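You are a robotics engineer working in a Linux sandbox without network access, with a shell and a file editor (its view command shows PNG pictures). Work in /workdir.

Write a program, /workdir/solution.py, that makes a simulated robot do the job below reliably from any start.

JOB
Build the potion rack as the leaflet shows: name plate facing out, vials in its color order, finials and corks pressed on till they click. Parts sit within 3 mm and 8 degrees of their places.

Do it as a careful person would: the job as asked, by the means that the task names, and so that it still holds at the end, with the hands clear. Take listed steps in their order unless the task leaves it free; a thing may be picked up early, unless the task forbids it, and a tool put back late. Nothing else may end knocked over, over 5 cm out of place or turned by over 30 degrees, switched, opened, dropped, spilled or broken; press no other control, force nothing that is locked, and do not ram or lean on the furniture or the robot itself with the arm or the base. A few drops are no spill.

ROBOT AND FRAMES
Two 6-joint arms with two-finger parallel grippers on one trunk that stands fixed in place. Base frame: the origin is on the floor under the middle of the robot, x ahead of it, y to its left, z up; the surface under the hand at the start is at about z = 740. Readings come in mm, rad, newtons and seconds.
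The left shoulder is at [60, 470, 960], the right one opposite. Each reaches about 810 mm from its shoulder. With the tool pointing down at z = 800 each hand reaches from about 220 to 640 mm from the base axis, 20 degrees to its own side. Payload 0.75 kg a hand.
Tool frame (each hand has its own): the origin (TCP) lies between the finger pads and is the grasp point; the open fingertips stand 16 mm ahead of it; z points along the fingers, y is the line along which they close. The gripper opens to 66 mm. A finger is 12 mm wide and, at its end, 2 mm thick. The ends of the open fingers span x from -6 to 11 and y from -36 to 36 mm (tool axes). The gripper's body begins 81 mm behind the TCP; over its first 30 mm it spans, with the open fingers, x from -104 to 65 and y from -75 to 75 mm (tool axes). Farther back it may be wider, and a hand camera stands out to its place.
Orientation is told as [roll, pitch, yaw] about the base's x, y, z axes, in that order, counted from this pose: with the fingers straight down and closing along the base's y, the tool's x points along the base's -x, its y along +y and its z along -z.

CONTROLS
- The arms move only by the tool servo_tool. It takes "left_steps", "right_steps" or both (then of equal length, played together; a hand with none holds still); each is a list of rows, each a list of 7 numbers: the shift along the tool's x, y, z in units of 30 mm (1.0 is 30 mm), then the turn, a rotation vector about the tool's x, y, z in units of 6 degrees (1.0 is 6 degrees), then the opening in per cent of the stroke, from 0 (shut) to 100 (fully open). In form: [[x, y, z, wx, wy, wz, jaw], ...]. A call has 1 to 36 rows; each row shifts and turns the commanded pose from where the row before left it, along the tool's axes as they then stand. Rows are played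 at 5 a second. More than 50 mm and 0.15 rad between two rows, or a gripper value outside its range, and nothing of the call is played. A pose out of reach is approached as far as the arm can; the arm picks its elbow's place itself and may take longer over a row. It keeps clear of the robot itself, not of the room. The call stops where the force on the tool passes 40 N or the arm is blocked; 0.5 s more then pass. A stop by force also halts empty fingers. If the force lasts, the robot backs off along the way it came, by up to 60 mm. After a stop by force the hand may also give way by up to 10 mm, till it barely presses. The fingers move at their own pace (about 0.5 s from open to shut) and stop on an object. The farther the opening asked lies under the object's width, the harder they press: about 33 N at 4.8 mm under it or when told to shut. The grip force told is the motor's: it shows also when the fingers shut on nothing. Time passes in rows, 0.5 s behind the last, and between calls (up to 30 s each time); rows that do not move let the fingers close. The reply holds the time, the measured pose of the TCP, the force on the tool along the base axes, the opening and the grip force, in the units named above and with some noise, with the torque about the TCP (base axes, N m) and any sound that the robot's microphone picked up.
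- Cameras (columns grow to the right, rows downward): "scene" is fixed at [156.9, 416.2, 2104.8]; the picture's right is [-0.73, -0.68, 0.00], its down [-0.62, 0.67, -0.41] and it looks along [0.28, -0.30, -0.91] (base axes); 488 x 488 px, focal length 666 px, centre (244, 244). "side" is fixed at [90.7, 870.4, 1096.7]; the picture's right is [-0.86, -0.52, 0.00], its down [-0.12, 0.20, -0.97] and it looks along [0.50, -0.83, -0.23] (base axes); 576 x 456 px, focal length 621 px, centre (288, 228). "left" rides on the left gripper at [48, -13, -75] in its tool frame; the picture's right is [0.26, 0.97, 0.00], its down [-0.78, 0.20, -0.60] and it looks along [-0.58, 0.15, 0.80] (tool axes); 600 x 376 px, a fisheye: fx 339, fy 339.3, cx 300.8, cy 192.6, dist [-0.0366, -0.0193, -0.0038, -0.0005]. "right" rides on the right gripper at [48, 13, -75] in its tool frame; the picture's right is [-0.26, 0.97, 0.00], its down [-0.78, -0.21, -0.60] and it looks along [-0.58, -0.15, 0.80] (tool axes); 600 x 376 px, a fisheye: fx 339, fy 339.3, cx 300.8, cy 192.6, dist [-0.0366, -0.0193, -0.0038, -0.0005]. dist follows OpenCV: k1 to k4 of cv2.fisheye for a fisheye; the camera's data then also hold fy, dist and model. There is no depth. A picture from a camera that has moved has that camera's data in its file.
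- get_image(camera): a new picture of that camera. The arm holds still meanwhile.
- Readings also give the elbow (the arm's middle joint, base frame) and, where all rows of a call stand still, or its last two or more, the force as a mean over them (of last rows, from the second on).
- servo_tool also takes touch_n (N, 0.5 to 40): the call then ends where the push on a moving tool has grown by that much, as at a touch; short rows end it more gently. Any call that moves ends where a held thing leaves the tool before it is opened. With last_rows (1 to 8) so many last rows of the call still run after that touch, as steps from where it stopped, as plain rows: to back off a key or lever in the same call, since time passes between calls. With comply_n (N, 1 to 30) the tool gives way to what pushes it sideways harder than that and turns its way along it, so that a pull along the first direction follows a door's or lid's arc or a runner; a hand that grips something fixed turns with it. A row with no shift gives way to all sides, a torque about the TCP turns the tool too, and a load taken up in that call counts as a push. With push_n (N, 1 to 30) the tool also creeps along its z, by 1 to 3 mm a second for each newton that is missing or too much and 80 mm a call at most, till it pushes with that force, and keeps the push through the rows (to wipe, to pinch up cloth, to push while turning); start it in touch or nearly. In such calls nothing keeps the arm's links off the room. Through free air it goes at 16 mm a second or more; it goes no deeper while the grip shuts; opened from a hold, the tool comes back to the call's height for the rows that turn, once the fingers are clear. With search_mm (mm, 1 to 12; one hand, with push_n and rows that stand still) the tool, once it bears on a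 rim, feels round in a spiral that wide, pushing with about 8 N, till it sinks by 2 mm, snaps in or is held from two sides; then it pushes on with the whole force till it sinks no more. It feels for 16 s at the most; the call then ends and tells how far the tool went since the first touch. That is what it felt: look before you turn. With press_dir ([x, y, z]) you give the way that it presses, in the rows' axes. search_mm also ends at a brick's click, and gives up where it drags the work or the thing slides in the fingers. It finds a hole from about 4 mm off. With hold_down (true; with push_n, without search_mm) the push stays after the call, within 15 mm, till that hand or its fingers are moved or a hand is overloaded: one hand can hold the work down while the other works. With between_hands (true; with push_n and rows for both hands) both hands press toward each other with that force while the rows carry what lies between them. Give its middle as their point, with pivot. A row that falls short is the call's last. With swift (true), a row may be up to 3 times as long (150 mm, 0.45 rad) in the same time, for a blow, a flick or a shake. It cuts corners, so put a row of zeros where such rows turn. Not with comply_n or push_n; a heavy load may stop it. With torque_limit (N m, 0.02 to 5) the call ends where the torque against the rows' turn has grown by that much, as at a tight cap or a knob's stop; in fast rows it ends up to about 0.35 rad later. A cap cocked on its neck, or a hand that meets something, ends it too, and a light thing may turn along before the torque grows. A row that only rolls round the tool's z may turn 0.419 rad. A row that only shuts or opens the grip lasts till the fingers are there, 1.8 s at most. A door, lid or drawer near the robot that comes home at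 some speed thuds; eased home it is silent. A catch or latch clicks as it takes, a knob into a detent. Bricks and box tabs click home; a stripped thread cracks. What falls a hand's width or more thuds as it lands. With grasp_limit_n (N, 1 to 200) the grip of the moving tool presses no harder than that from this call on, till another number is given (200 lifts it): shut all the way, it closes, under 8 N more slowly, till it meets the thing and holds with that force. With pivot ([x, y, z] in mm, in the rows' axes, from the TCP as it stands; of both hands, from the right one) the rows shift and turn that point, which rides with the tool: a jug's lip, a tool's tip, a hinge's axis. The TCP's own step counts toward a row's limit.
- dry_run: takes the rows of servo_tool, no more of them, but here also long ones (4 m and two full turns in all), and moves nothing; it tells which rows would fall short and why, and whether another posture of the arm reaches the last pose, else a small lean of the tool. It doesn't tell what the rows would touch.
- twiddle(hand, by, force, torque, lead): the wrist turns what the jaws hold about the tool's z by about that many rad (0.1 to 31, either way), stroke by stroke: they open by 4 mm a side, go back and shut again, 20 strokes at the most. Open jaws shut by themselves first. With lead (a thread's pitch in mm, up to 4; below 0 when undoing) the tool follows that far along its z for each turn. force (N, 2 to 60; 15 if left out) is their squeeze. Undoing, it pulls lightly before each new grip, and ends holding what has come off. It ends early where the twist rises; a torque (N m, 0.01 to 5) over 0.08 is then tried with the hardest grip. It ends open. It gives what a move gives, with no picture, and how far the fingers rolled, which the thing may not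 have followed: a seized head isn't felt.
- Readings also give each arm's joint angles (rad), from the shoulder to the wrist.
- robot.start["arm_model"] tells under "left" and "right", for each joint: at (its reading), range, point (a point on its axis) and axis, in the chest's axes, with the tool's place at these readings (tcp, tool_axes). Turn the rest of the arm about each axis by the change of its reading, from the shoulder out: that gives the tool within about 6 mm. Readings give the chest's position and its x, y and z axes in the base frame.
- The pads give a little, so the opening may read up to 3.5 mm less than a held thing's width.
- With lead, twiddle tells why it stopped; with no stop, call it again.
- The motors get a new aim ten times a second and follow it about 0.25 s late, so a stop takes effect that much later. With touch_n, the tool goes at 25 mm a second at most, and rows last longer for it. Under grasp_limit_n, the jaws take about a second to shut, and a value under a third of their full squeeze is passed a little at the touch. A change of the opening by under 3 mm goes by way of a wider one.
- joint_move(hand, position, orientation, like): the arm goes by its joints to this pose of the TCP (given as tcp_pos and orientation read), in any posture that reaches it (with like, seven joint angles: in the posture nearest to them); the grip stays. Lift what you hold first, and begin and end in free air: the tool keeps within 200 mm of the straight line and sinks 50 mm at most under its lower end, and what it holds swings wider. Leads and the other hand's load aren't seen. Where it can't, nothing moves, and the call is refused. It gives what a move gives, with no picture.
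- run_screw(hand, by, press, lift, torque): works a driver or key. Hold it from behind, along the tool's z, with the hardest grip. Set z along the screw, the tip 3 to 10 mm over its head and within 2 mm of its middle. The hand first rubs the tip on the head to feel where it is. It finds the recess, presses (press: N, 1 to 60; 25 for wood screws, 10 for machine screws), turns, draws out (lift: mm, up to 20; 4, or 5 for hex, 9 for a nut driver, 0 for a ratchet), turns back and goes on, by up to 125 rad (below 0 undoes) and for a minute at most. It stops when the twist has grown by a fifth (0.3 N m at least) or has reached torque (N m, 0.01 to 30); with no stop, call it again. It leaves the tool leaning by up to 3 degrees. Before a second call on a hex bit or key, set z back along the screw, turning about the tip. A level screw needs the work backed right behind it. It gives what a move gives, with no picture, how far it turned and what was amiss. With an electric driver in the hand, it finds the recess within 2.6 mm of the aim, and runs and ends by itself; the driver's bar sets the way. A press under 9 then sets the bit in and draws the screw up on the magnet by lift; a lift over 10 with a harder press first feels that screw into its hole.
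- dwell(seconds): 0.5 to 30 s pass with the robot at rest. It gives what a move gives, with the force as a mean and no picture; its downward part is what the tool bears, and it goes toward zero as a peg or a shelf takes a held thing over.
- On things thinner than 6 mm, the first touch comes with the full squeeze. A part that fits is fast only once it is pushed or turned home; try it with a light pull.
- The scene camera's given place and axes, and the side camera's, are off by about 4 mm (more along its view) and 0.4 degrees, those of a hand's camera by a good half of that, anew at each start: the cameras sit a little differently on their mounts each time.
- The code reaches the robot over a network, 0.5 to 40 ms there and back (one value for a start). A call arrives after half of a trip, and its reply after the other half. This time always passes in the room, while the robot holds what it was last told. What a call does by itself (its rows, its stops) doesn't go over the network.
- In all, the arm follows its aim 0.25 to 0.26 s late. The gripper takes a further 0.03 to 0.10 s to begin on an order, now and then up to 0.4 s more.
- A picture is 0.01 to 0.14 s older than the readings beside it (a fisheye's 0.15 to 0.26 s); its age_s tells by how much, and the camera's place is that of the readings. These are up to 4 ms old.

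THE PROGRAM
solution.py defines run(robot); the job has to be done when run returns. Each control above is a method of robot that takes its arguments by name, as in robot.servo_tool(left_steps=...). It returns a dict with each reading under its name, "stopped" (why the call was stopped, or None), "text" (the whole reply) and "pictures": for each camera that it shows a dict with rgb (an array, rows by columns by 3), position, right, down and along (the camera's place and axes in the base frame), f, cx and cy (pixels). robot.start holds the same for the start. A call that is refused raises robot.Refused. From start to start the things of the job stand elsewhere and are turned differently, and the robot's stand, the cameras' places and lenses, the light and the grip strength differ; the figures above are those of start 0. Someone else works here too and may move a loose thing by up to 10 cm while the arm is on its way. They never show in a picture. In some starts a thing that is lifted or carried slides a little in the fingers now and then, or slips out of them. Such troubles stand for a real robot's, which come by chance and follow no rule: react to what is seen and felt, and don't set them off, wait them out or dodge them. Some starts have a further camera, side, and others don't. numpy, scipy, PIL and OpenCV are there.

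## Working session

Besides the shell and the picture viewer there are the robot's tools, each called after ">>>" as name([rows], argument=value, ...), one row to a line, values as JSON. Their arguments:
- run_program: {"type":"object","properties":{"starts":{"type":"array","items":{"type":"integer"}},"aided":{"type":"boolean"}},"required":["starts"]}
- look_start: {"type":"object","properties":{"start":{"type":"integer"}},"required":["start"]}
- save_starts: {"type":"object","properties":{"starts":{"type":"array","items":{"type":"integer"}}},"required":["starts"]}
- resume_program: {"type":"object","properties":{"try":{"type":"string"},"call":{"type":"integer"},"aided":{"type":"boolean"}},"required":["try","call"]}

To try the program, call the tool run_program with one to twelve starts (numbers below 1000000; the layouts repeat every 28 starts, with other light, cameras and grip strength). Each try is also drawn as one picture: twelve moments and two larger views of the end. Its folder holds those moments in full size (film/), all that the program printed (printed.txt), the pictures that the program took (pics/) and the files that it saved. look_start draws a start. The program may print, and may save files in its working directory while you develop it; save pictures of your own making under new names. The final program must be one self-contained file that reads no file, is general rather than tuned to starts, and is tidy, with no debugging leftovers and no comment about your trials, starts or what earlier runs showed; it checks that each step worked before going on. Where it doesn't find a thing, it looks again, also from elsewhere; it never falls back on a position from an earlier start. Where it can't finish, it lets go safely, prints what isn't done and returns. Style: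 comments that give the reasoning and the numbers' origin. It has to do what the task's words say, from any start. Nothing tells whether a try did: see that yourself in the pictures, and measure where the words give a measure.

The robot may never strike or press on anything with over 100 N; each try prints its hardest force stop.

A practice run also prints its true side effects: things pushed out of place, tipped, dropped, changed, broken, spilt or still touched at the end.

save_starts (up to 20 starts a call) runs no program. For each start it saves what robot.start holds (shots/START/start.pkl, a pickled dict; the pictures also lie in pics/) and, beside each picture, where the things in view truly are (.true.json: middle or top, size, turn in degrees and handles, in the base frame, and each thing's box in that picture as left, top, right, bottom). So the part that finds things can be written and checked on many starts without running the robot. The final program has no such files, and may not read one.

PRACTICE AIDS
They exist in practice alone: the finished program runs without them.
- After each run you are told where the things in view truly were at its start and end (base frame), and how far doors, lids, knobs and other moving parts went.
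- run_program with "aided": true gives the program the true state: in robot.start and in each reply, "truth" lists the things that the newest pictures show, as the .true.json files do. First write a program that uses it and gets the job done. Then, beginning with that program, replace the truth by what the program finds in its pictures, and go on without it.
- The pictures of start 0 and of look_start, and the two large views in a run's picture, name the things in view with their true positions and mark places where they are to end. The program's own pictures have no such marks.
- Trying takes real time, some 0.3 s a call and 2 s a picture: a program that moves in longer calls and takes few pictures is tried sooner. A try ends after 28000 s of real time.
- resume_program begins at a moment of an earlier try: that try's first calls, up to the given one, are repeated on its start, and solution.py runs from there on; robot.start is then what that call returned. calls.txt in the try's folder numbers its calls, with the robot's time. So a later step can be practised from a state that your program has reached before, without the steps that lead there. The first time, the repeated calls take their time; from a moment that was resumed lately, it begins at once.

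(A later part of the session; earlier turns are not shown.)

```bash
cd /workdir && cat src/30_vision.py src/35_find.py
```

```text
# ---------------------------------------------------------------------------------------------
# Pictures, and fitting known shapes to their edges
# ---------------------------------------------------------------------------------------------

def interpolate(image, pixels):
    flat = pixels.reshape(len(pixels), -1, 2).astype(np.float32)
    return cv2.remap(image, flat, None, cv2.INTER_LINEAR, borderMode=cv2.BORDER_REPLICATE).reshape(
        *pixels.shape[:-1], -1)


class View:
    """A picture with its lens; T is the camera's pose (x right, y down, z along the view)."""

    def __init__(self, picture):
        self.rgb = picture['rgb'].astype(np.float32)
        u, _, vt = np.linalg.svd(np.array([picture['right'], picture['down'], picture['along']], float).T)
        self.T = pose(picture['position'], u @ vt)
        self.focal = np.array([picture['f'], picture.get('fy', picture['f'])])
        self.middle = np.array([picture['cx'], picture['cy']]) - 0.5     # to array indices
        self.size = np.array(self.rgb.shape[1::-1])
        self.angles = np.linspace(0, 1.35, 2000)                         # off the axis, past any corner
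        self.radii = np.tan(self.angles)
        if picture.get('model') == 'fisheye':
            self.radii = self.angles * np.polyval([*picture['dist'][::-1], 1], self.angles ** 2)
        self.own = []       # the hand's own fingers and load, which hide things

    @property
    def eye(self):
        return self.T[:3, 3]

    def colours(self):
        return Colours(self)

    def moved(self, M):
        other = copy.copy(self)
        other.T, other.own = M @ self.T, [t.at(M @ t.T) for t in self.own]
        return other

    def project(self, points):
        c = apply(inverse(self.T), points)
        r = norm(c[..., :2]) + 1e-9
        scale = np.interp(np.arctan2(r, c[..., 2]), self.angles, self.radii) / r
        return c[..., :2] * scale[..., None] * self.focal + self.middle

    def rays(self, pixels):
        m = (pixels - self.middle) / self.focal
        r = norm(m) + 1e-9
        a = np.interp(r, self.radii, self.angles)
        return np.concatenate([m * (np.sin(a) / r)[..., None], np.cos(a)[..., None]], -1) @ self.T[:3, :3].T

    def inside(self, pixels, border=3):
        """Within the picture, whose corners are black from 340 px off its middle."""
        return ((pixels > border) & (pixels < self.size - 1 - border)).all(-1) & (norm(pixels - self.middle) < 335)

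    def sample(self, pixels):
        return interpolate(self.rgb, pixels)

    def balance(self, things):
        """Undo the exposure and the colour cast, by the mat, or by the table if no mat is in view."""
        pixels = np.mgrid[4:self.size[0]:8, 4:self.size[1]:8].reshape(2, -1).T.astype(float)
        expected, seen = trace([*things, *self.own], self.eye, self.rays(pixels))[1], self.sample(pixels)
        warmth = np.log((seen[:, 0] + 1) / (seen[:, 2] + 1))
        for colour, plausible in ((MAT.lit, warmth < 0.25), (TABLE.lit, warmth > 0.3)):
            shown = (norm(expected - colour) < 1) & plausible & (seen[:, 1] > 80)
            if shown.sum() > 25:
                self.rgb = self.rgb * (colour / np.median(seen[shown], 0)).astype(np.float32)
                return


def probe(view, movers, scenery, pivot, reach):
    """Look across each visible edge of the movers for the change of colour that belongs there.

    Returns for each edge point: how it moves (px) with the movers' shift and turn, and how well
    the picture fits (about 1 for a full edge) at every half pixel up to `reach` to both sides.
    """
    samples = []
    for thing in movers:
        for shape in thing.looks:
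            s = shape.edges(apply(inverse(thing.T), view.eye))
            samples.append(np.c_[apply(thing.T, s[:, :3]), s[:, 3:] @ thing.T[:3, :3].T])
    samples = np.vstack(samples)
    samples = samples[view.inside(view.project(samples[:, :3]))]
    things = [*movers, *scenery, *view.own]
    sight = samples[:, :3] - view.eye
    samples = samples[trace(things, view.eye, unit(sight))[0] > norm(sight) - 2]
    points, pixels = samples[:, :3], view.project(samples[:, :3])
    # Samples that crowd into the same two pixels would count the same evidence again.
    first = np.unique(np.rint(pixels / 2) @ (1, 1000), return_index=True)[1]
    points, pixels = points[first], pixels[first]
    along = unit(view.project(points + 0.1 * samples[first, 3:]) - pixels)
    across = np.c_[-along[:, 1], along[:, 0]]
    sides = pixels + np.array([-2.2, -0.3, 0.3, 2.2])[:, None, None] * across
    _, colours, which = trace(things, view.eye, view.rays(sides.reshape(-1, 2)))
    colours, which = colours.reshape(4, -1, 3), which.reshape(4, -1)
    step = colours[2] - colours[1]
    # Keep edges that are strong, the more so if only the shading makes them, and that stand alone:
    # the lens blurs two within 2 px into one.
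    keep = norm(step) > np.where(which[1] == which[2], 48, 25)
    keep &= np.maximum(norm(colours[0] - colours[1]), norm(colours[2] - colours[3])) < 0.4 * norm(step)
    points, pixels, along, across, step = (a[keep] for a in (points, pixels, along, across, step))
    offsets = np.arange(-reach - 1, reach + 1.1, 0.5)
    if not keep.any():
        return np.zeros((0, 6)), np.zeros((0, len(offsets) - 4)), np.zeros(0), pixels
    path = pixels[:, None] + offsets[:, None] * across[:, None]
    seen = sum(view.sample(path + side * along[:, None]) for side in (-1.2, 0, 1.2)) / 3
    change = seen[:, 4:] - seen[:, :-4]
    match = np.einsum('ijk,ik->ij', change, unit(step))
    match *= np.clip((match / (norm(change) + 2) - 0.4) * 5, 0, 1) * view.inside(path[:, 2:-2], 1)
    # The blur leaves about half of a step within 2 px; shadows dim both sides alike.
    light = np.clip(seen.mean((1, 2)) / colours[1:3, keep].mean((0, 2)), 0.4, 1)
    match /= (0.5 * np.minimum(norm(step), 110) * light)[:, None]
    gradient = np.stack([((view.project(points + 0.05 * e) - pixels) * across).sum(1) / 0.05 for e in np.eye(3)], 1)
    # Edges show 0.18 px inside their darker side.
    bias = -0.18 * np.sign(step.sum(1))
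    return np.c_[gradient, np.cross(points - pivot, gradient)], match, bias, pixels


class Fit:
    """The motion of the movers that best explains the edges in the views.

    cov is how far they may be off, as shift and turn about the pivot. Afterwards M is the motion,
    share the part of the edge points that were found, and info what the edges tell of the pose.
    """

    def __init__(self, views, movers, scenery, pivot, cov):
        self.views, self.movers, self.scenery, self.pivot = views, movers, scenery, np.asarray(pivot, float)
        self.cov, self.prior = cov, np.linalg.inv(cov)
        self.step, self.info, self.share, self.count = np.zeros(6), np.zeros((6, 6)), 0.0, 0
        slopes = self.look(1)[0]
        if len(slopes) < 6:
            return
        doubt = np.percentile(norm(slopes @ np.linalg.cholesky(cov)), 80)
        reach = 2.5 * doubt
        while reach > 4:
            self.search(int(min(reach, 70)) + 2, reach / (2.5 * doubt))
            reach = min(reach, 70) / 3
        for window in (2.0, 1.2, 1.0):
            self.refine(window)

    @property
    def M(self):
        return motion(self.step, self.pivot)

    @property
    def moved(self):
        return [t.at(self.M @ t.T) for t in self.movers]

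    def look(self, reach):
        found = [probe(v, self.moved, self.scenery, self.pivot + self.step[:3], reach) for v in self.views]
        return [np.concatenate(column) for column in zip(*found)]

    def search(self, reach, scale):
        """A random search that narrows round its best poses, on ever less blurred matches."""
        slopes, match = self.look(reach)[:2]
        if len(slopes) < 6:
            return
        rng = np.random.default_rng(0)
        some = rng.permutation(len(slopes))[:350]
        slopes, match = slopes[some].astype(np.float32), np.minimum(match[some], 0.7).astype(np.float32)
        root = np.linalg.cholesky(self.cov).T * scale
        trials = np.vstack([np.zeros(6), rng.standard_normal((int(60 * reach), 6)) @ root])
        for blur in np.maximum(reach / np.array([5, 8, 13, 20]), 1):
            soft = cv2.GaussianBlur(cv2.dilate(match, np.ones((1, int(blur) | 1), np.uint8)), (0, 1), blur)
            soft[:, [0, -1]] = 0
            index = np.clip(2 * (trials.astype(np.float32) @ slopes.T + reach) + 0.5, 0, soft.shape[1] - 1)
            total = trials + self.step
            score = (soft[np.arange(len(soft)), index.astype(int)].sum(1)
                     - 0.002 * len(soft) * ((total @ self.prior) * total).sum(1))
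            best = trials[np.argsort(-score)[:30]]
            noise = rng.standard_normal((600, 30)) @ (best - best.mean(0)) / 9 + rng.standard_normal((600, 6)) @ root / 20
            trials = np.vstack([best, best[rng.integers(0, 30, 600)] + noise])
        self.step = self.step + trials[0]

    def refine(self, window):
        """Least squares on the nearest strong edge of each point, with strays weighted down."""
        slopes, match, bias, self.pixels = self.look(5)
        if len(slopes) < 6:
            self.share = self.count = 0
            return
        offsets = np.arange(-4.5, 4.6, 0.5)
        left, mid, right = match[:, :-2], match[:, 1:-1], match[:, 2:]
        peaks = np.where((mid >= left) & (mid > right) & (mid > 0.15), np.minimum(mid, 1), 0)
        i, j = np.arange(len(mid)), (peaks * np.exp(-0.5 * (offsets / (1.5 * window)) ** 2)).argmax(1)
        bend = np.minimum(left[i, j] - 2 * mid[i, j] + right[i, j], -1e-6)
        gap = offsets[j] + np.clip(0.25 * (left[i, j] - right[i, j]) / bend, -0.5, 0.5) - bias
        change = np.zeros(6)
        for _ in range(6):
            # Neighbouring points err alike, so each counts as if it were good to 1 px only.
            weight = np.minimum(2 * peaks[i, j], 1) / (1 + ((gap - slopes @ change) / window) ** 2) ** 2
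            self.info = slopes.T @ (weight[:, None] * slopes)
            change = np.linalg.solve(self.info + self.prior, slopes.T @ (weight * gap) - self.prior @ self.step)
        self.step = self.step + change
        self.found = (peaks[i, j] > 0) & (abs(gap - slopes @ change) < 1.2)
        self.count, self.share = int(self.found.sum()), float(self.found.mean())


def careful_fit(views, guesses, scenery, pivot, margin):
    """The fit of a part from the first guess (pose and cov), unless a later, bolder one finds clearly
    more edges: those more easily catch on wrong ones."""
    fits = [Fit(views, [part], scenery, pivot, cov) for part, cov in guesses]
    return functools.reduce(lambda best, fit: fit if fit.count > margin * best.count + 4 else best, fits)


def find_board(picture):
    """The robot's base frame in the world, from a fixed camera; None if the board isn't seen.

    Seen from straight above, the blue-grey mat with its wooden bars is a pattern that the warm
    table has nowhere else. That is matched at every turn, and then the edges are fitted.
    """
    view, cell = View(picture), 5.0

    def plan(x, y):
        return np.stack([*np.meshgrid(np.arange(*x, cell), np.arange(*y, cell), indexing='ij')], -1)

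    places = plan((100, 1000), (-700, 700))
    seen = view.sample(view.project(np.dstack([places, np.full(places.shape[:2], MAT_Z)])))
    cold = np.log((seen[..., 2] + 5) / (seen[..., 0] + 5))
    cold = np.where(seen.mean(-1) > 60, cold, -0.35)         # the dark arms tell nothing
    patch, matches = plan((-250, 251), (-400, 401)), []
    for yaw in np.arange(-30, 31, 3) * DEG:
        points = np.c_[patch.reshape(-1, 2), np.full(patch[..., 0].size, MAT_Z - 0.5)] @ rot_z(yaw)
        mat = WORK_MAT.distance(points) < 0
        for thing in (BASE, RAIL, *HOLDERS):
            low, high = apply(thing.T, thing.shapes[0].corners[[0, 2]])[:, :2]
            mat &= ~((points[:, :2] > low) & (points[:, :2] < high)).all(1)
        score = cv2.matchTemplate(cold.astype(np.float32), mat.reshape(patch.shape[:2]).astype(np.float32),
                                  cv2.TM_CCOEFF_NORMED)
        i, j = np.unravel_index(score.argmax(), score.shape)
        matches.append((score[i, j], yaw, *(places[i, j] - patch[0, 0])))
    _, yaw, x, y = max(matches)
    base = inverse(pose((x, y, 0), rot_z(yaw)))
    view = view.moved(base)
    view.balance([*FIXTURES, BASE])
    fit = Fit([view], [*FIXTURES, BASE], [RAIL], (0, 0, MAT_Z), spread((12, 12, 0), (0, 0, 2 * DEG)))
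    return inverse(fit.M) @ base if fit.share > 0.3 else None


# ---------------------------------------------------------------------------------------------
# Finding loose parts by their colours
# ---------------------------------------------------------------------------------------------

class Colours:
    """A view at half its resolution, to weigh where it shows a material that nothing known explains."""

    def __init__(self, view):
        self.tints = tint(cv2.resize(view.rgb, None, fx=0.5, fy=0.5, interpolation=cv2.INTER_AREA))
        self.rays = view.rays(np.indices(self.tints.shape[:2])[::-1].reshape(2, -1).T * 2 + 0.5).astype(np.float32)
        self.eye, self.own, self.known = view.eye, view.own, {}

    def likelihood(self, material):
        if material not in self.known:
            self.known[material] = material.likelihood(self.tints)
        return self.known[material]

    def drawn(self, thing):
        """The pixels that show a thing, how far it is there, and whether dark (a shaded side, a hole)."""
        if thing not in self.known:
            depth, colour, _ = trace([thing], self.eye, self.rays)
            pixels = np.nonzero(np.isfinite(depth))[0]
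            dark = (colour[pixels].sum(1) < 260) & isinstance(thing.looks[0], Block)
            self.known[thing] = pixels, depth[pixels].astype(np.float32), dark
        return self.known[thing]

    def evidence(self, material, things):
        """Per pixel: +1 for the material to -1 against it, and the distance to the known things."""
        materials = [CLUTTER, *(thing.material for thing in (*things, *self.own))]
        layers = np.zeros((3, len(self.rays)), np.float32) + np.float32([[5000], [0], [0]])
        for index, (pixels, depth, dark) in enumerate(map(self.drawn, (*things, *self.own)), 1):
            front = depth < layers[0, pixels]
            layers[:, pixels[front]] = depth[front], dark[front], np.full(front.sum(), index)
        depth, dark, which = layers.reshape(3, *self.tints.shape[:2])
        which = which.astype(int)
        shown = {m: np.array([n is m for n in materials], np.float32)[which] for m in materials}
        shown[DARK_WOOD] = np.maximum(shown.get(DARK_WOOD, 0), dark)
        known = sum(cv2.dilate(where, np.ones((3, 3))) * self.likelihood(m) for m, where in shown.items())
        other = sum(0.15 * self.likelihood(m) for m in (CLUTTER, *POTIONS.values()) if m is not material)
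        own = self.likelihood(material)
        own, known, other = np.array([own, known, other]) / (own + known + other)
        # At a thing's border the colours mix; such pixels speak neither for it nor against it.
        value = own - known - other * (1 - cv2.dilate(own, np.ones((3, 3))))
        # The leaflet has the kit's own colours printed on it.
        return np.dstack([np.minimum(value, 1 - 0.8 * shown.get(PAPER, 0)), cv2.erode(depth, np.ones((2, 2)))])


@functools.cache
def outlines(shape, count=60):
    """For each 6 degrees between a lathe's axis and the eye: points that evenly cover its outline,
    with the eye towards +x, and that outline's area."""
    middle, size = shape.corners.mean(0), norm(np.ptp(shape.corners, axis=0))
    scatter = (np.outer(np.arange(4000), (0.754878, 0.569840)) % 1 - 0.5) * size
    points, areas = [], []
    for R in map(rot_y, np.arange(0, 181, 6) * DEG):
        eye = middle + 2000 * R[:, 2]
        rays = unit(middle + scatter @ R[:, :2].T - eye)
        depth = shape.hit(eye, rays, UP)[0]
        hits = np.nonzero(np.isfinite(depth))[0]
        points.append(eye + rays[hits[:count]] * depth[hits[:count], None])
        areas.append(size ** 2 * len(hits) / len(rays))
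    return np.array(points), np.array(areas)


def resting_height(part, centres, axes, middle, things):
    """The height of a round part's point `middle` when the part is let down onto the fixtures."""
    z, r = part.shapes[0].profile[1:-1].T
    rims = centres[..., None, :] + (z - middle[2])[:, None] * axes[..., None, :]
    return centres[..., 2] + (ground(rims, things) + r * norm(axes[..., None, :2]) - rims[..., 2]).max(-1)


class Hunt:
    """Looks for one kind of part in some views, in front of the known things."""

    def __init__(self, part, views, things):
        self.part, self.things = part, things
        self.views = [(view, view.colours.evidence(part.material, things)) for view in views]
        self.look = part.looks[0]
        self.middle = self.look.corners.mean(0)

    @staticmethod
    def weigh(view, evidence, points):
        """The evidence at these points, and its weight: none where hidden, less from afar."""
        pixels, distance = view.project(points), norm(points - view.eye)
        value, depth = np.moveaxis(interpolate(evidence, (pixels - 0.5) / 2), -1, 0)
        return value, (view.inside(pixels) & (depth > distance - 8)) * np.minimum((250 / distance) ** 2, 1.5)

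    def nearest_views(self, point, count=3):
        return [view for view, _ in sorted(self.views, key=lambda view: -self.weigh(*view, point[None])[1])[:count]]

    def support(self, centres, axes, views=None):
        """For each pose: the area (mm^2) that speaks for it less that against it, and the sum of both."""
        points, areas = outlines(self.look)
        total = np.zeros((2, len(centres)))
        for view, evidence in views or self.views:
            sight = unit(view.eye - centres)
            index = np.arccos(np.clip((sight * axes).sum(1), -1, 1)) / (6 * DEG)
            side = unit(np.cross(axes, sight) + 1e-9)
            frames = np.stack([np.cross(side, axes), side, axes], 1)
            value, weight = self.weigh(view, evidence,
                                       centres[:, None] + (points[np.rint(index).astype(int)] - self.middle) @ frames)
            total += np.interp(index, np.arange(len(areas)), areas) * (np.array([value, abs(value)]) * weight).mean(2)
        return total

    def agreement(self, thing):
        """From +1, where all that is seen of the thing has its colour, to -1; and how many views' worth is seen."""
        gain, seen = self.support(apply(thing.T, [self.middle]), thing.axis[None])[:, 0]
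        return gain / (seen + 1e-9), seen / outlines(self.look)[1].mean()

    def seeds(self, count, around=None, within=np.inf):
        """The most promising places, on the ground or (for tall parts) a little over it."""
        places = np.stack(np.meshgrid(np.arange(TABLE_EDGE, 300, 4), np.arange(-520, 521, 4), indexing='ij'), -1)
        floor = ground(places, self.things)
        scores, layers = [], [np.dstack([places, floor + h]) for h in {12, max(12, self.middle[2])}]
        for points in layers:
            value, weight = np.moveaxis([self.weigh(*view, points) for view in self.views], 1, 0)
            scores.append(cv2.GaussianBlur((value * weight).sum(0) / (weight.sum(0) + 0.4), (0, 0), 1))
        score, points = np.max(scores, 0), np.choose(np.argmax(scores, 0)[..., None], layers)
        score[norm(places - (0 if around is None else around[:2])) > within] = -1
        peaks = (score == cv2.dilate(score, np.ones((7, 7)))) & (score > 0)
        points = points[peaks][np.argsort(-score[peaks])]
        return points[np.min([thing.distance(points) for thing in self.things], 0) > 2][:count]

    def pose_near(self, seed):
        """The best pose near a place, with its score: chains of random steps climb from several guesses.
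        The first chain stays upright and the second on its head."""
        rng, length = np.random.default_rng(0), np.ptp(self.look.corners[:, 2])
        views = sorted(self.views, key=lambda view: -self.weigh(*view, seed + 15 * np.eye(3))[1].sum())[:6]

        def score(centres, axes):
            """Lifts the poses out of the ground. One that floats counts for less: it has to lie on some part."""
            rest = resting_height(self.part, centres, axes, self.middle, self.things)
            centres[..., 2] = np.maximum(centres[..., 2], rest - 0.5)
            gain, seen = self.support(centres.reshape(-1, 3), axes.reshape(-1, 3), views).reshape(2, *rest.shape)
            # A slanting pose bends to the picture's flaws, so it has to be clearly better than a standing one.
            return gain - seen * (0.04 * np.clip(centres[..., 2] - rest - 1, 0, 6) + 0.06 * (axes[..., 2] < 1))

        axes = unit(rng.standard_normal((400, 3)) * (1, 1, 0.6))
        centres = seed + axes * rng.uniform(-0.4, 0.4, (400, 1)) * length + rng.normal(0, 2.5, (400, 3))
        centres[::2, 2] = TABLE_Z
        best = np.argsort(-score(centres, axes))[:5]
        centres, axes = np.vstack([seed, seed, centres[best]]), np.vstack([UP, -UP, axes[best]])
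        for turn, size in enumerate(np.geomspace(4, 0.4, 12)):
            noise = rng.standard_normal((2, len(axes), 24, 3)) * size * np.linspace(0, 1.3, 24)[:, None]
            trials, leans = centres[:, None] + noise[0], unit(axes[:, None] + noise[1] * 2.5 / length)
            trials[:2, :, 2], leans[:2] = TABLE_Z, np.array([[UP], [-UP]])
            scores = score(trials, leans)
            pick = np.arange(len(axes)), scores.argmax(1)
            centres, axes, scores = trials[pick], leans[pick], scores[pick]
            if turn == 4:       # the worst free chain goes on from the best one, end for end
                worst, top = 2 + scores[2:].argmin(), 2 + scores[2:].argmax()
                centres[worst], axes[worst] = centres[top], -axes[top]
        scores[1] += 0.05 * abs(scores[1]) if self.part.kind == 'cork' else -np.inf
        k = scores.argmax()
        R = turn_onto(UP, axes[k])
        thing = self.part.at(pose(centres[k] + 0.5 * (k < 2) * UP - R @ self.middle, R))
        return scores[k], self.neck_up(thing) if thing.kind in POTIONS and k > 1 else thing

    def neck_up(self, vial):
        """The potion looks the same from both ends. The clear neck is the end that is higher, that
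        isn't inside something else, and that shows greener (by 5 %) than what lies round it."""
        other = vial.at(vial.T @ pose(2 * self.middle, rot_y(np.pi)))
        votes = []
        for thing in (vial, other):
            line, sums = apply(thing.T, np.outer(np.r_[72:87:2, 94, 97, 100], UP)), np.zeros(2)
            for view, evidence in self.views:
                side = np.cross(thing.axis, unit(view.eye - line[0]))
                points = line[:, None] + np.outer((-19, -16, -7, -3, 3, 7, 16, 19), unit(side))
                warmth = tint(view.sample(view.project(points)))[..., 0]
                # To the left, to the right and beyond: one of these may well be something else.
                around = np.median([np.median(w) for w in (warmth[:8, :2], warmth[:8, 6:], warmth[8:, 2:6])])
                greener = np.clip((around - np.median(warmth[:8, 2:6])) / 0.05, 0, 1)
                sums += self.weigh(view, evidence, points[:8])[1].min() * norm(side) * np.array([greener - 0.5, 1])
            room = min(t.distance(line[:8]).min() for t in self.things)
            votes.append(4 * sums[0] / (sums[1] + 0.5) + 6 * thing.axis[2] + 0.4 * min(room - 5, 0))
        return (vial, other)[np.argmax(votes)]


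def sharpened(thing, views, things):
    """The thing with its pose fitted to the edges in the views; one that stands stays standing."""
    stands = abs(thing.axis[2]) > 0.9999
    fit = Fit(views, [thing], things, thing.centre,
              spread((1.5, 1.5, 0), 0) if stands else spread(1.2, 1.5 / thing.radius))
    return fit.moved[0] if fit.share > 0.4 else thing


def find_parts(wanted, views, things, around=None, within=np.inf):
    """As many of the wanted round parts as the views clearly show, besides the known things."""
    found = []
    for part, count in collections.Counter(wanted).items():
        hunt = Hunt(part, views, [*things, *found])
        guesses = sorted(map(hunt.pose_near, hunt.seeds(count + 2, around, within)), key=lambda guess: -guess[0])
        for _, thing in guesses:
            # What is taken explains its pixels, so that they can't count for a second guess.
            agreement, seen = hunt.agreement(thing)
            apart = all(t.distance(thing.centre) > 3 for t in hunt.things)
            if count and apart and agreement > 0.2 and seen > 0.5:
                found.append(sharpened(thing, hunt.nearest_views(thing.centre), hunt.things))
                hunt, count = Hunt(part, views, [*things, *found]), count - 1
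    return found


def level_guess(hunt, seeds):
    """The level pose near one of the seeds in which the plate or the rail covers most of its colour."""
    part, rng = hunt.part, np.random.default_rng(0)
    shell = part.shapes[0].shell(7)
    # Points a little inside it, off the holes and the label.
    points = part.middle + (shell - part.middle) * np.maximum(1 - 1.5 / (part.corners.max(0) - part.middle), 0)
    labels = [shape.distance(points) < 1 for shape in part.looks[1:]]
    points = points[(part.shapes[0].distance(points) < 0) & ~np.any(labels, 0)]
    points, best = points[::len(points) // 150 + 1], np.c_[seeds[:, :2], np.zeros(len(seeds))]
    for size in np.geomspace(1, 0.02, 14):
        steps = size * rng.standard_normal((500, 3)) * (part.radius / 2, part.radius / 2, 1.5)
        trials = np.vstack([best, best[rng.integers(0, len(best), 500)] + steps])
        poses = pose(trials * (1, 1, 0), rot_z(wrap(2 * trials[:, 2]) / 2))
        poses[:, 2, 3] = ground(apply(poses, shell[::3]), hunt.things).max(1)
        score = sum(np.prod(hunt.weigh(*view, apply(poses, points)), 0).mean(1) for view in hunt.views)
        best = trials[np.argsort(-score)[:20]]
    return poses[score.argmax()]


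def find_block(part, views, things, around=None, within=np.inf):
    """The plate or the rail, if it is seen where it last was or resting the right way up elsewhere."""
    hunt, guesses = Hunt(part, views, things), [part.T]
    seeds = hunt.seeds(6, around, within)
    if len(seeds):      # only the edges tell the plate's face with the label from its back
        T = level_guess(hunt, seeds)
        guesses += [T @ turned(rot_z(a * np.pi)) for a in range(len(part.looks))]
    covs = [spread(size, size * DEG) for size in (0.7, 3)]
    fits = [careful_fit(hunt.nearest_views(thing.centre), [(thing, cov) for cov in covs], things, thing.centre, 1.2)
            for thing in map(part.at, guesses)]
    fit = max(fits, key=lambda fit: fit.count * fit.share * (2 if fit is fits[0] else 1))       # things mostly stay
    return fit.moved[0] if fit.share > 0.5 and fit.count > 30 else None


def find_leaflet(views):
    """The leaflet's pose: its margin is white, and the table just in front of it and beside it is not."""
    rim = np.array([(0, y, 3) for y in range(-200, 201, 20)]
                   + [(0, y, z) for y in (-206, 206) for z in range(10, 200, 15)], float)
    beyond = np.where(rim[:, 2:] > 5, rim * (1, 219 / 206, 1), rim - (8, 0, 4))
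    rng, best = np.random.default_rng(0), np.zeros((1, 3))
    maps = [(view, view.colours.evidence(PAPER, [*FIXTURES, BASE, *BASKETS])) for view in views]
    for size in np.geomspace(1, 0.03, 9):
        trials = best[rng.integers(0, len(best), 500)] + size * rng.standard_normal((500, 3)) * (30, 50, 8 * DEG)
        poses = [motion(np.r_[x, y, 0, 0, 0, yaw], LEAFLET.T[:3, 3]) @ LEAFLET.T for x, y, yaw in trials]
        score = 0
        for sign, points in ((1, rim), (-1, beyond)):
            points = np.array([apply(T, points) for T in poses])
            for view in maps:
                value, weight = Hunt.weigh(*view, points)
                score += sign * (value * (weight > 0)).sum(1)
        best = trials[np.argsort(-score)[:15]]
    return LEAFLET.at(poses[score.argmax()])
```

```bash
cd /workdir && cat src/20_kit.py; cat tmp/fitview.py
```

```text
# ---------------------------------------------------------------------------------------------
# The kit and the work place. Sizes and colours are measured from pictures of them.
# ---------------------------------------------------------------------------------------------

MAT = Material((190, 203, 205), (185, 198, 200), (0.012, 0.011, 0.2))
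TABLE = Material((195, 172, 128), (185, 163, 121), (0.026, 0.012, 0.2))
PINE = Material((208, 177, 129), (175, 147, 104), (0.035, 0.018, 0.3))
WALNUT = Material((150, 114, 82), (120, 91, 65), (0.045, 0.018, 0.3))
DARK_WOOD = Material((130, 95, 66), (81, 59, 40), (0.06, 0.02, 0.22))
CORK = Material((190, 152, 98), (145, 113, 71), (0.028, 0.014, 0.3))
BRASS = Material((190, 135, 25), (138, 98, 21), (0.18, 0.045, 0.2))
BLACK = Material((45, 45, 45), (36, 34, 31), (0.06, 0.04, 0.3))
INK = Material((85, 75, 60), (55, 48, 38), (0.06, 0.04, 0.3))
PAPER = Material((235, 235, 228), (215, 215, 207), (0.04, 0.02, 0.2))
CLUTTER = Material((130, 110, 80), (120, 103, 76), (0.2, 0.12, 0.5))        # whatever else there is
POTIONS = dict(red=Material((200, 55, 50), (128, 58, 52), (0.2, 0.08, 0.2)),
               yellow=Material((215, 185, 40), (160, 133, 44), (0.24, 0.045, 0.22)),
               green=Material((55, 155, 70), (60, 108, 59), (0.19, 0.1, 0.18)),
               blue=Material((50, 98, 195), (58, 81, 124), (0.19, 0.07, 0.22)),
               purple=Material((130, 68, 175), (93, 63, 111), (0.2, 0.06, 0.2)))

TABLE_Z, MAT_Z, BASE_Z = 740.0, 751.0, 769.0
TABLE_EDGE = -204.0
SEAT_Y = 43.0 * np.array([2, 1, 0, -1, -2])     # the leaflet's order, red to purple, runs left to right
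POST_Y = np.array([122.0, -122.0])
SLOT_X = -40.0


def bar(x, y, top, material, **cuts):
    return Thing('bar', [Block(x, y, (MAT_Z, top), material, **cuts)])


def basket(side):
    """A cloth basket beside the board, with round corners; the cloth is heaped over its rim."""
    def span(near, far):
        return sorted((side * near, side * far))
    body = [Block((63, 307), span(388, 651), (TABLE_Z, 786), CLUTTER),
            Block((92, 278), span(359, 651), (TABLE_Z, 786), CLUTTER),
            Block((90, 280), span(390, 620), (786, 820), CLUTTER, top=((130, 240), span(440, 570)))]
    corner = Lathe([(TABLE_Z, 29), (786, 29)], CLUTTER)
    return [Thing('basket', body)] + [Thing('basket', [corner], pose((x, side * 388, 0))) for x in (92, 278)]


TABLE_TOP = Thing('table', [Block((TABLE_EDGE, 600), (-650, 650), (705, TABLE_Z), TABLE, pitch=None)])
BOARD = Thing('board', [Block((-153, 163), (-329, 329), (TABLE_Z, MAT_Z - 1), PINE, pitch=None)])
WORK_MAT = Thing('board', [Block((-150.3, 160.6), (-326.1, 326.1), (MAT_Z - 1, MAT_Z), MAT)])
HOLDERS = [bar((90.3, 150.3), (105.2, 114.8), 761, PINE), bar((90.3, 150.3), (-64.8, -55.2), 761, PINE),
           bar((78.3, 102.2), (-255, -155), 759, PINE),
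           bar((-135, 145), (-305.3, -275.3), 758.7, PINE, holes=[(5 + 60 * i, -290.3, 7.7, 4) for i in range(-2, 3)]),
           bar((-140, 150), (268, 312), 767, PINE, holes=[(5 + 60 * i, 290, 14, 13) for i in range(-2, 3)]),
           bar((-85, 25), (195, 225), 764, PINE, holes=[(x, 210, 5.6, 10) for x in (5, -65)])]
FIXTURES = [TABLE_TOP, BOARD, WORK_MAT, *HOLDERS]
BASKETS = basket(1) + basket(-1)
# An A3 card that leans back by 30 degrees behind the board; the pose is where the search begins.
LEAFLET = Thing('leaflet', [Block((0, 2), (-210, 210), (0, 297), PAPER, pitch=6.0)],
                pose((220, 0, TABLE_Z + 1), rot_y(30 * DEG)))

BASE = bar((-53, 35), (-140, 140), BASE_Z, WALNUT, slots=[((SLOT_X - 2.9, SLOT_X + 2.9), (-40.5, 40.5))],
           holes=[(0, y, 13.7, 3) for y in SEAT_Y] + [(0, y, 5.2, 12) for y in POST_Y])
RAIL = Thing('rail', [Block((-22, 22), (-140, 140), (0, 8), WALNUT,
                            holes=[(0, y, 13.7, 8) for y in SEAT_Y] + [(0, y, 5.2, 8) for y in POST_Y])],
             pose((120, 25, 761)))
PLAQUE = Block((-2.5, 2.5), (-40, 40), (0, 34), BRASS)
LABEL = Block((-2.7, -2.4), (-36, 36), (11, 31), INK, pitch=3.0)        # the name, on the face that looks out
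PLATE = Thing('plate', [PLAQUE], pose((90, -205, 754)), looks=[PLAQUE, LABEL])
POST = Thing('post', [Lathe([(0, 3.5), (1.5, 4.6), (11, 4.6), (11, 9.8), (17.5, 9.8), (19, 7.6), (25, 9), (31.5, 9.6),
                             (35.5, 8.9), (39, 7.2), (40.5, 9.8), (48, 9.8), (48, 4.6), (64.5, 4.6), (66, 3.4)],
                            DARK_WOOD)])
FINIAL = Thing('finial', [Lathe([(0, 11), (13.5, 12), (21, 10), (27, 6.3), (30.2, 2.6), (31, 0.5)], BRASS)])
STOPPER = Thing('cork', [Lathe([(0, 4.8), (3, 6.3), (10, 6.5), (10, 10.4), (23, 10.5), (24, 9.6)], CORK)])
VIALS = {name: Thing(name, [Lathe([(0, 13), (72, 13), (77, 9.7), (88, 10.3)], MAT)],
                     looks=[Lathe([(2.5, 10.6), (66, 10.6)], potion)])
         for name, potion in POTIONS.items()}
ROUND_PARTS = [*VIALS.values(), *[FINIAL] * 2, *[POST] * 2, *[STOPPER] * 5]
ROUND = {part.kind: part for part in ROUND_PARTS}


def fingers(opening):
    """The two fingers in the tool's frame: wedges from the knuckles to 16 mm ahead of the TCP."""
    def across(side, inner, outer):
        return sorted((side * (opening / 2 + inner), side * (opening / 2 + outer)))
    shapes = []
    for side in (-1, 1):
        shapes.append(Block((-24.3, 20.3), across(side, 6, 29.3), (-45, 16), BLACK,
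                            top=((-1.8, 8.1), across(side, 0, 2.3)), pitch=1.0))
        shapes.append(Block((-29, 31), across(side, 4, 28), (-80, -41), BLACK, pitch=None))
    return Thing('fingers', shapes)


# The rest of the hand: its body, the camera (on one side or the other) and the block across from it.
HAND_BODY = [Block(x, y, z, BLACK, pitch=None) for x, y, z in (((-36, 28), (-75, 75), (-150, -81)),
                                                             ((28, 67), (-26, 26), (-112, -71)),
                                                             ((-104, -36), (-23, 23), (-152, -104)),
                                                             ((-38, 38), (-38, 38), (-230, -150)))]


LIMB = Thing('limb', [Lathe([(0, 42), (300, 42)], BLACK)])
# The trunk and the stand that bears the shoulders, in the base frame: dry_run refuses a hand in there.
TRUNK = Thing('trunk', [Block((-200, 100), (-350, 350), (0, 1300), BLACK, pitch=None),
                        Block((-200, 176), (-600, 600), (0, 826), BLACK, pitch=None)])


@functools.cache
def hand(opening):
    return Thing('hand', [*fingers(opening).shapes, *HAND_BODY])


def ground(places, things):
    """The height of the board and the bars on it at these places (x, y), down to the floors of their holes."""
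    height = np.full(places.shape[:-1], TABLE_Z)
    for thing in (t for t in things if t.kind in ('board', 'bar')):
        block, at = thing.shapes[0], (places[..., :2] - thing.T[:2, 3]) @ thing.T[:2, :2]
        height = np.where(((at > block.corners[0, :2]) & (at < block.corners[2, :2])).all(-1), block.z[1], height)
        for x, y, radius, depth in block.holes:
            height = height - depth * (norm(at - (x, y)) < radius)
    return height
exec(open('/workdir/tmp/lib.py').read())
def unpickle(f):
    f=open(f,'rb')
    while True:
        try: yield pickle.load(f)
        except (EOFError,pickle.UnpicklingError): return
def rundir(r): return glob.glob(f'/workdir/runs/{r}*')[0]
def thing_of(kind,T,opening=66):
    K={**KINDS,'bar':BASE,'leaflet':LEAFLET,'trunk':TRUNK,'limb':LIMB}
    return (fingers(opening) if kind=='fingers' else hand(round(opening)) if kind=='hand' else K[kind]).at(T)
@functools.cache
def picmap(r):
    N=[e['n'] for e in unpickle(rundir(r)+'/calls.pkl') if e['name']=='get_image']; P=sorted((f for f in glob.glob(rundir(r)+'/pics/*.png') if '/000_' not in f),key=lambda f:int(f.split('/')[-1].split('_')[0]))
    if len(N)!=len(P): print('pics',len(N),len(P))
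    return dict(zip(N[::-1],P[::-1]))
def picfile(r,n): return picmap(r)[n]
def view_of(r,d,things=()):
    f=picfile(r,d['n']); p=json.load(open(f[:-3]+'json')); p['rgb']=cv2.imread(f)[...,::-1]
    v=View(p); v.T=d['T']; v.own=[thing_of(k,T,d['opening']) for k,T in d['own']]; v.n=d['n']; v.side=d['side']; v.balance([*FIXTURES,*things]); return v
def fit_of(r,k):
    d=list(unpickle(rundir(r)+'/fits.pkl'))[k]; op=min(d['openings'])
    sc=[*FIXTURES,*BASKETS,*[thing_of(*t,op) for t in d['scenery']]]
    return [view_of(r,v,sc) for v in d['views']],[thing_of(*t) for t in d['movers']],sc,d['pivot'],d['cov'],d['step']
def tiles(r,k,half=55,px=400,refit=True):
    V,M,S,p,cov,step=fit_of(r,k); f=Fit(V,M,S,p,cov); out=[]
    if not refit: f.step=step
    c=apply(f.M,M[0].centre)
    for v in V:
        im,proj=crop(v,c,half,px); im=(255*(im/255)**.8).astype(np.uint8)
        g=copy.copy(f); g.views=[v]; keep=f.step.copy(); g.refine(1.0)
        if hasattr(g,'found'):
            P=v.eye+v.rays(g.pixels)*100
            for q,ok in zip(proj(P),g.found): cv2.circle(im,tuple(np.rint(q).astype(int)),1,(0,255,0) if ok else (0,0,255),-1)
        cv2.putText(im,f'#{k} {v.n}{v.side[0]} {g.share:.2f}',(3,14),0,.45,(0,255,255)); out.append(im)
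    return out
def sheet(T,cols=4):
    T=T+[np.zeros_like(T[0])]*(-len(T)%cols); return np.vstack([np.hstack(T[i:i+cols]) for i in range(0,len(T),cols)])
if __name__=='__main__':
    T=[t for k in sys.argv[3:] for t in tiles(sys.argv[1],int(k),float(sys.argv[2]))]; cv2.imwrite('/workdir/tmp/a.png',sheet(T,min(4,len(T))))
```

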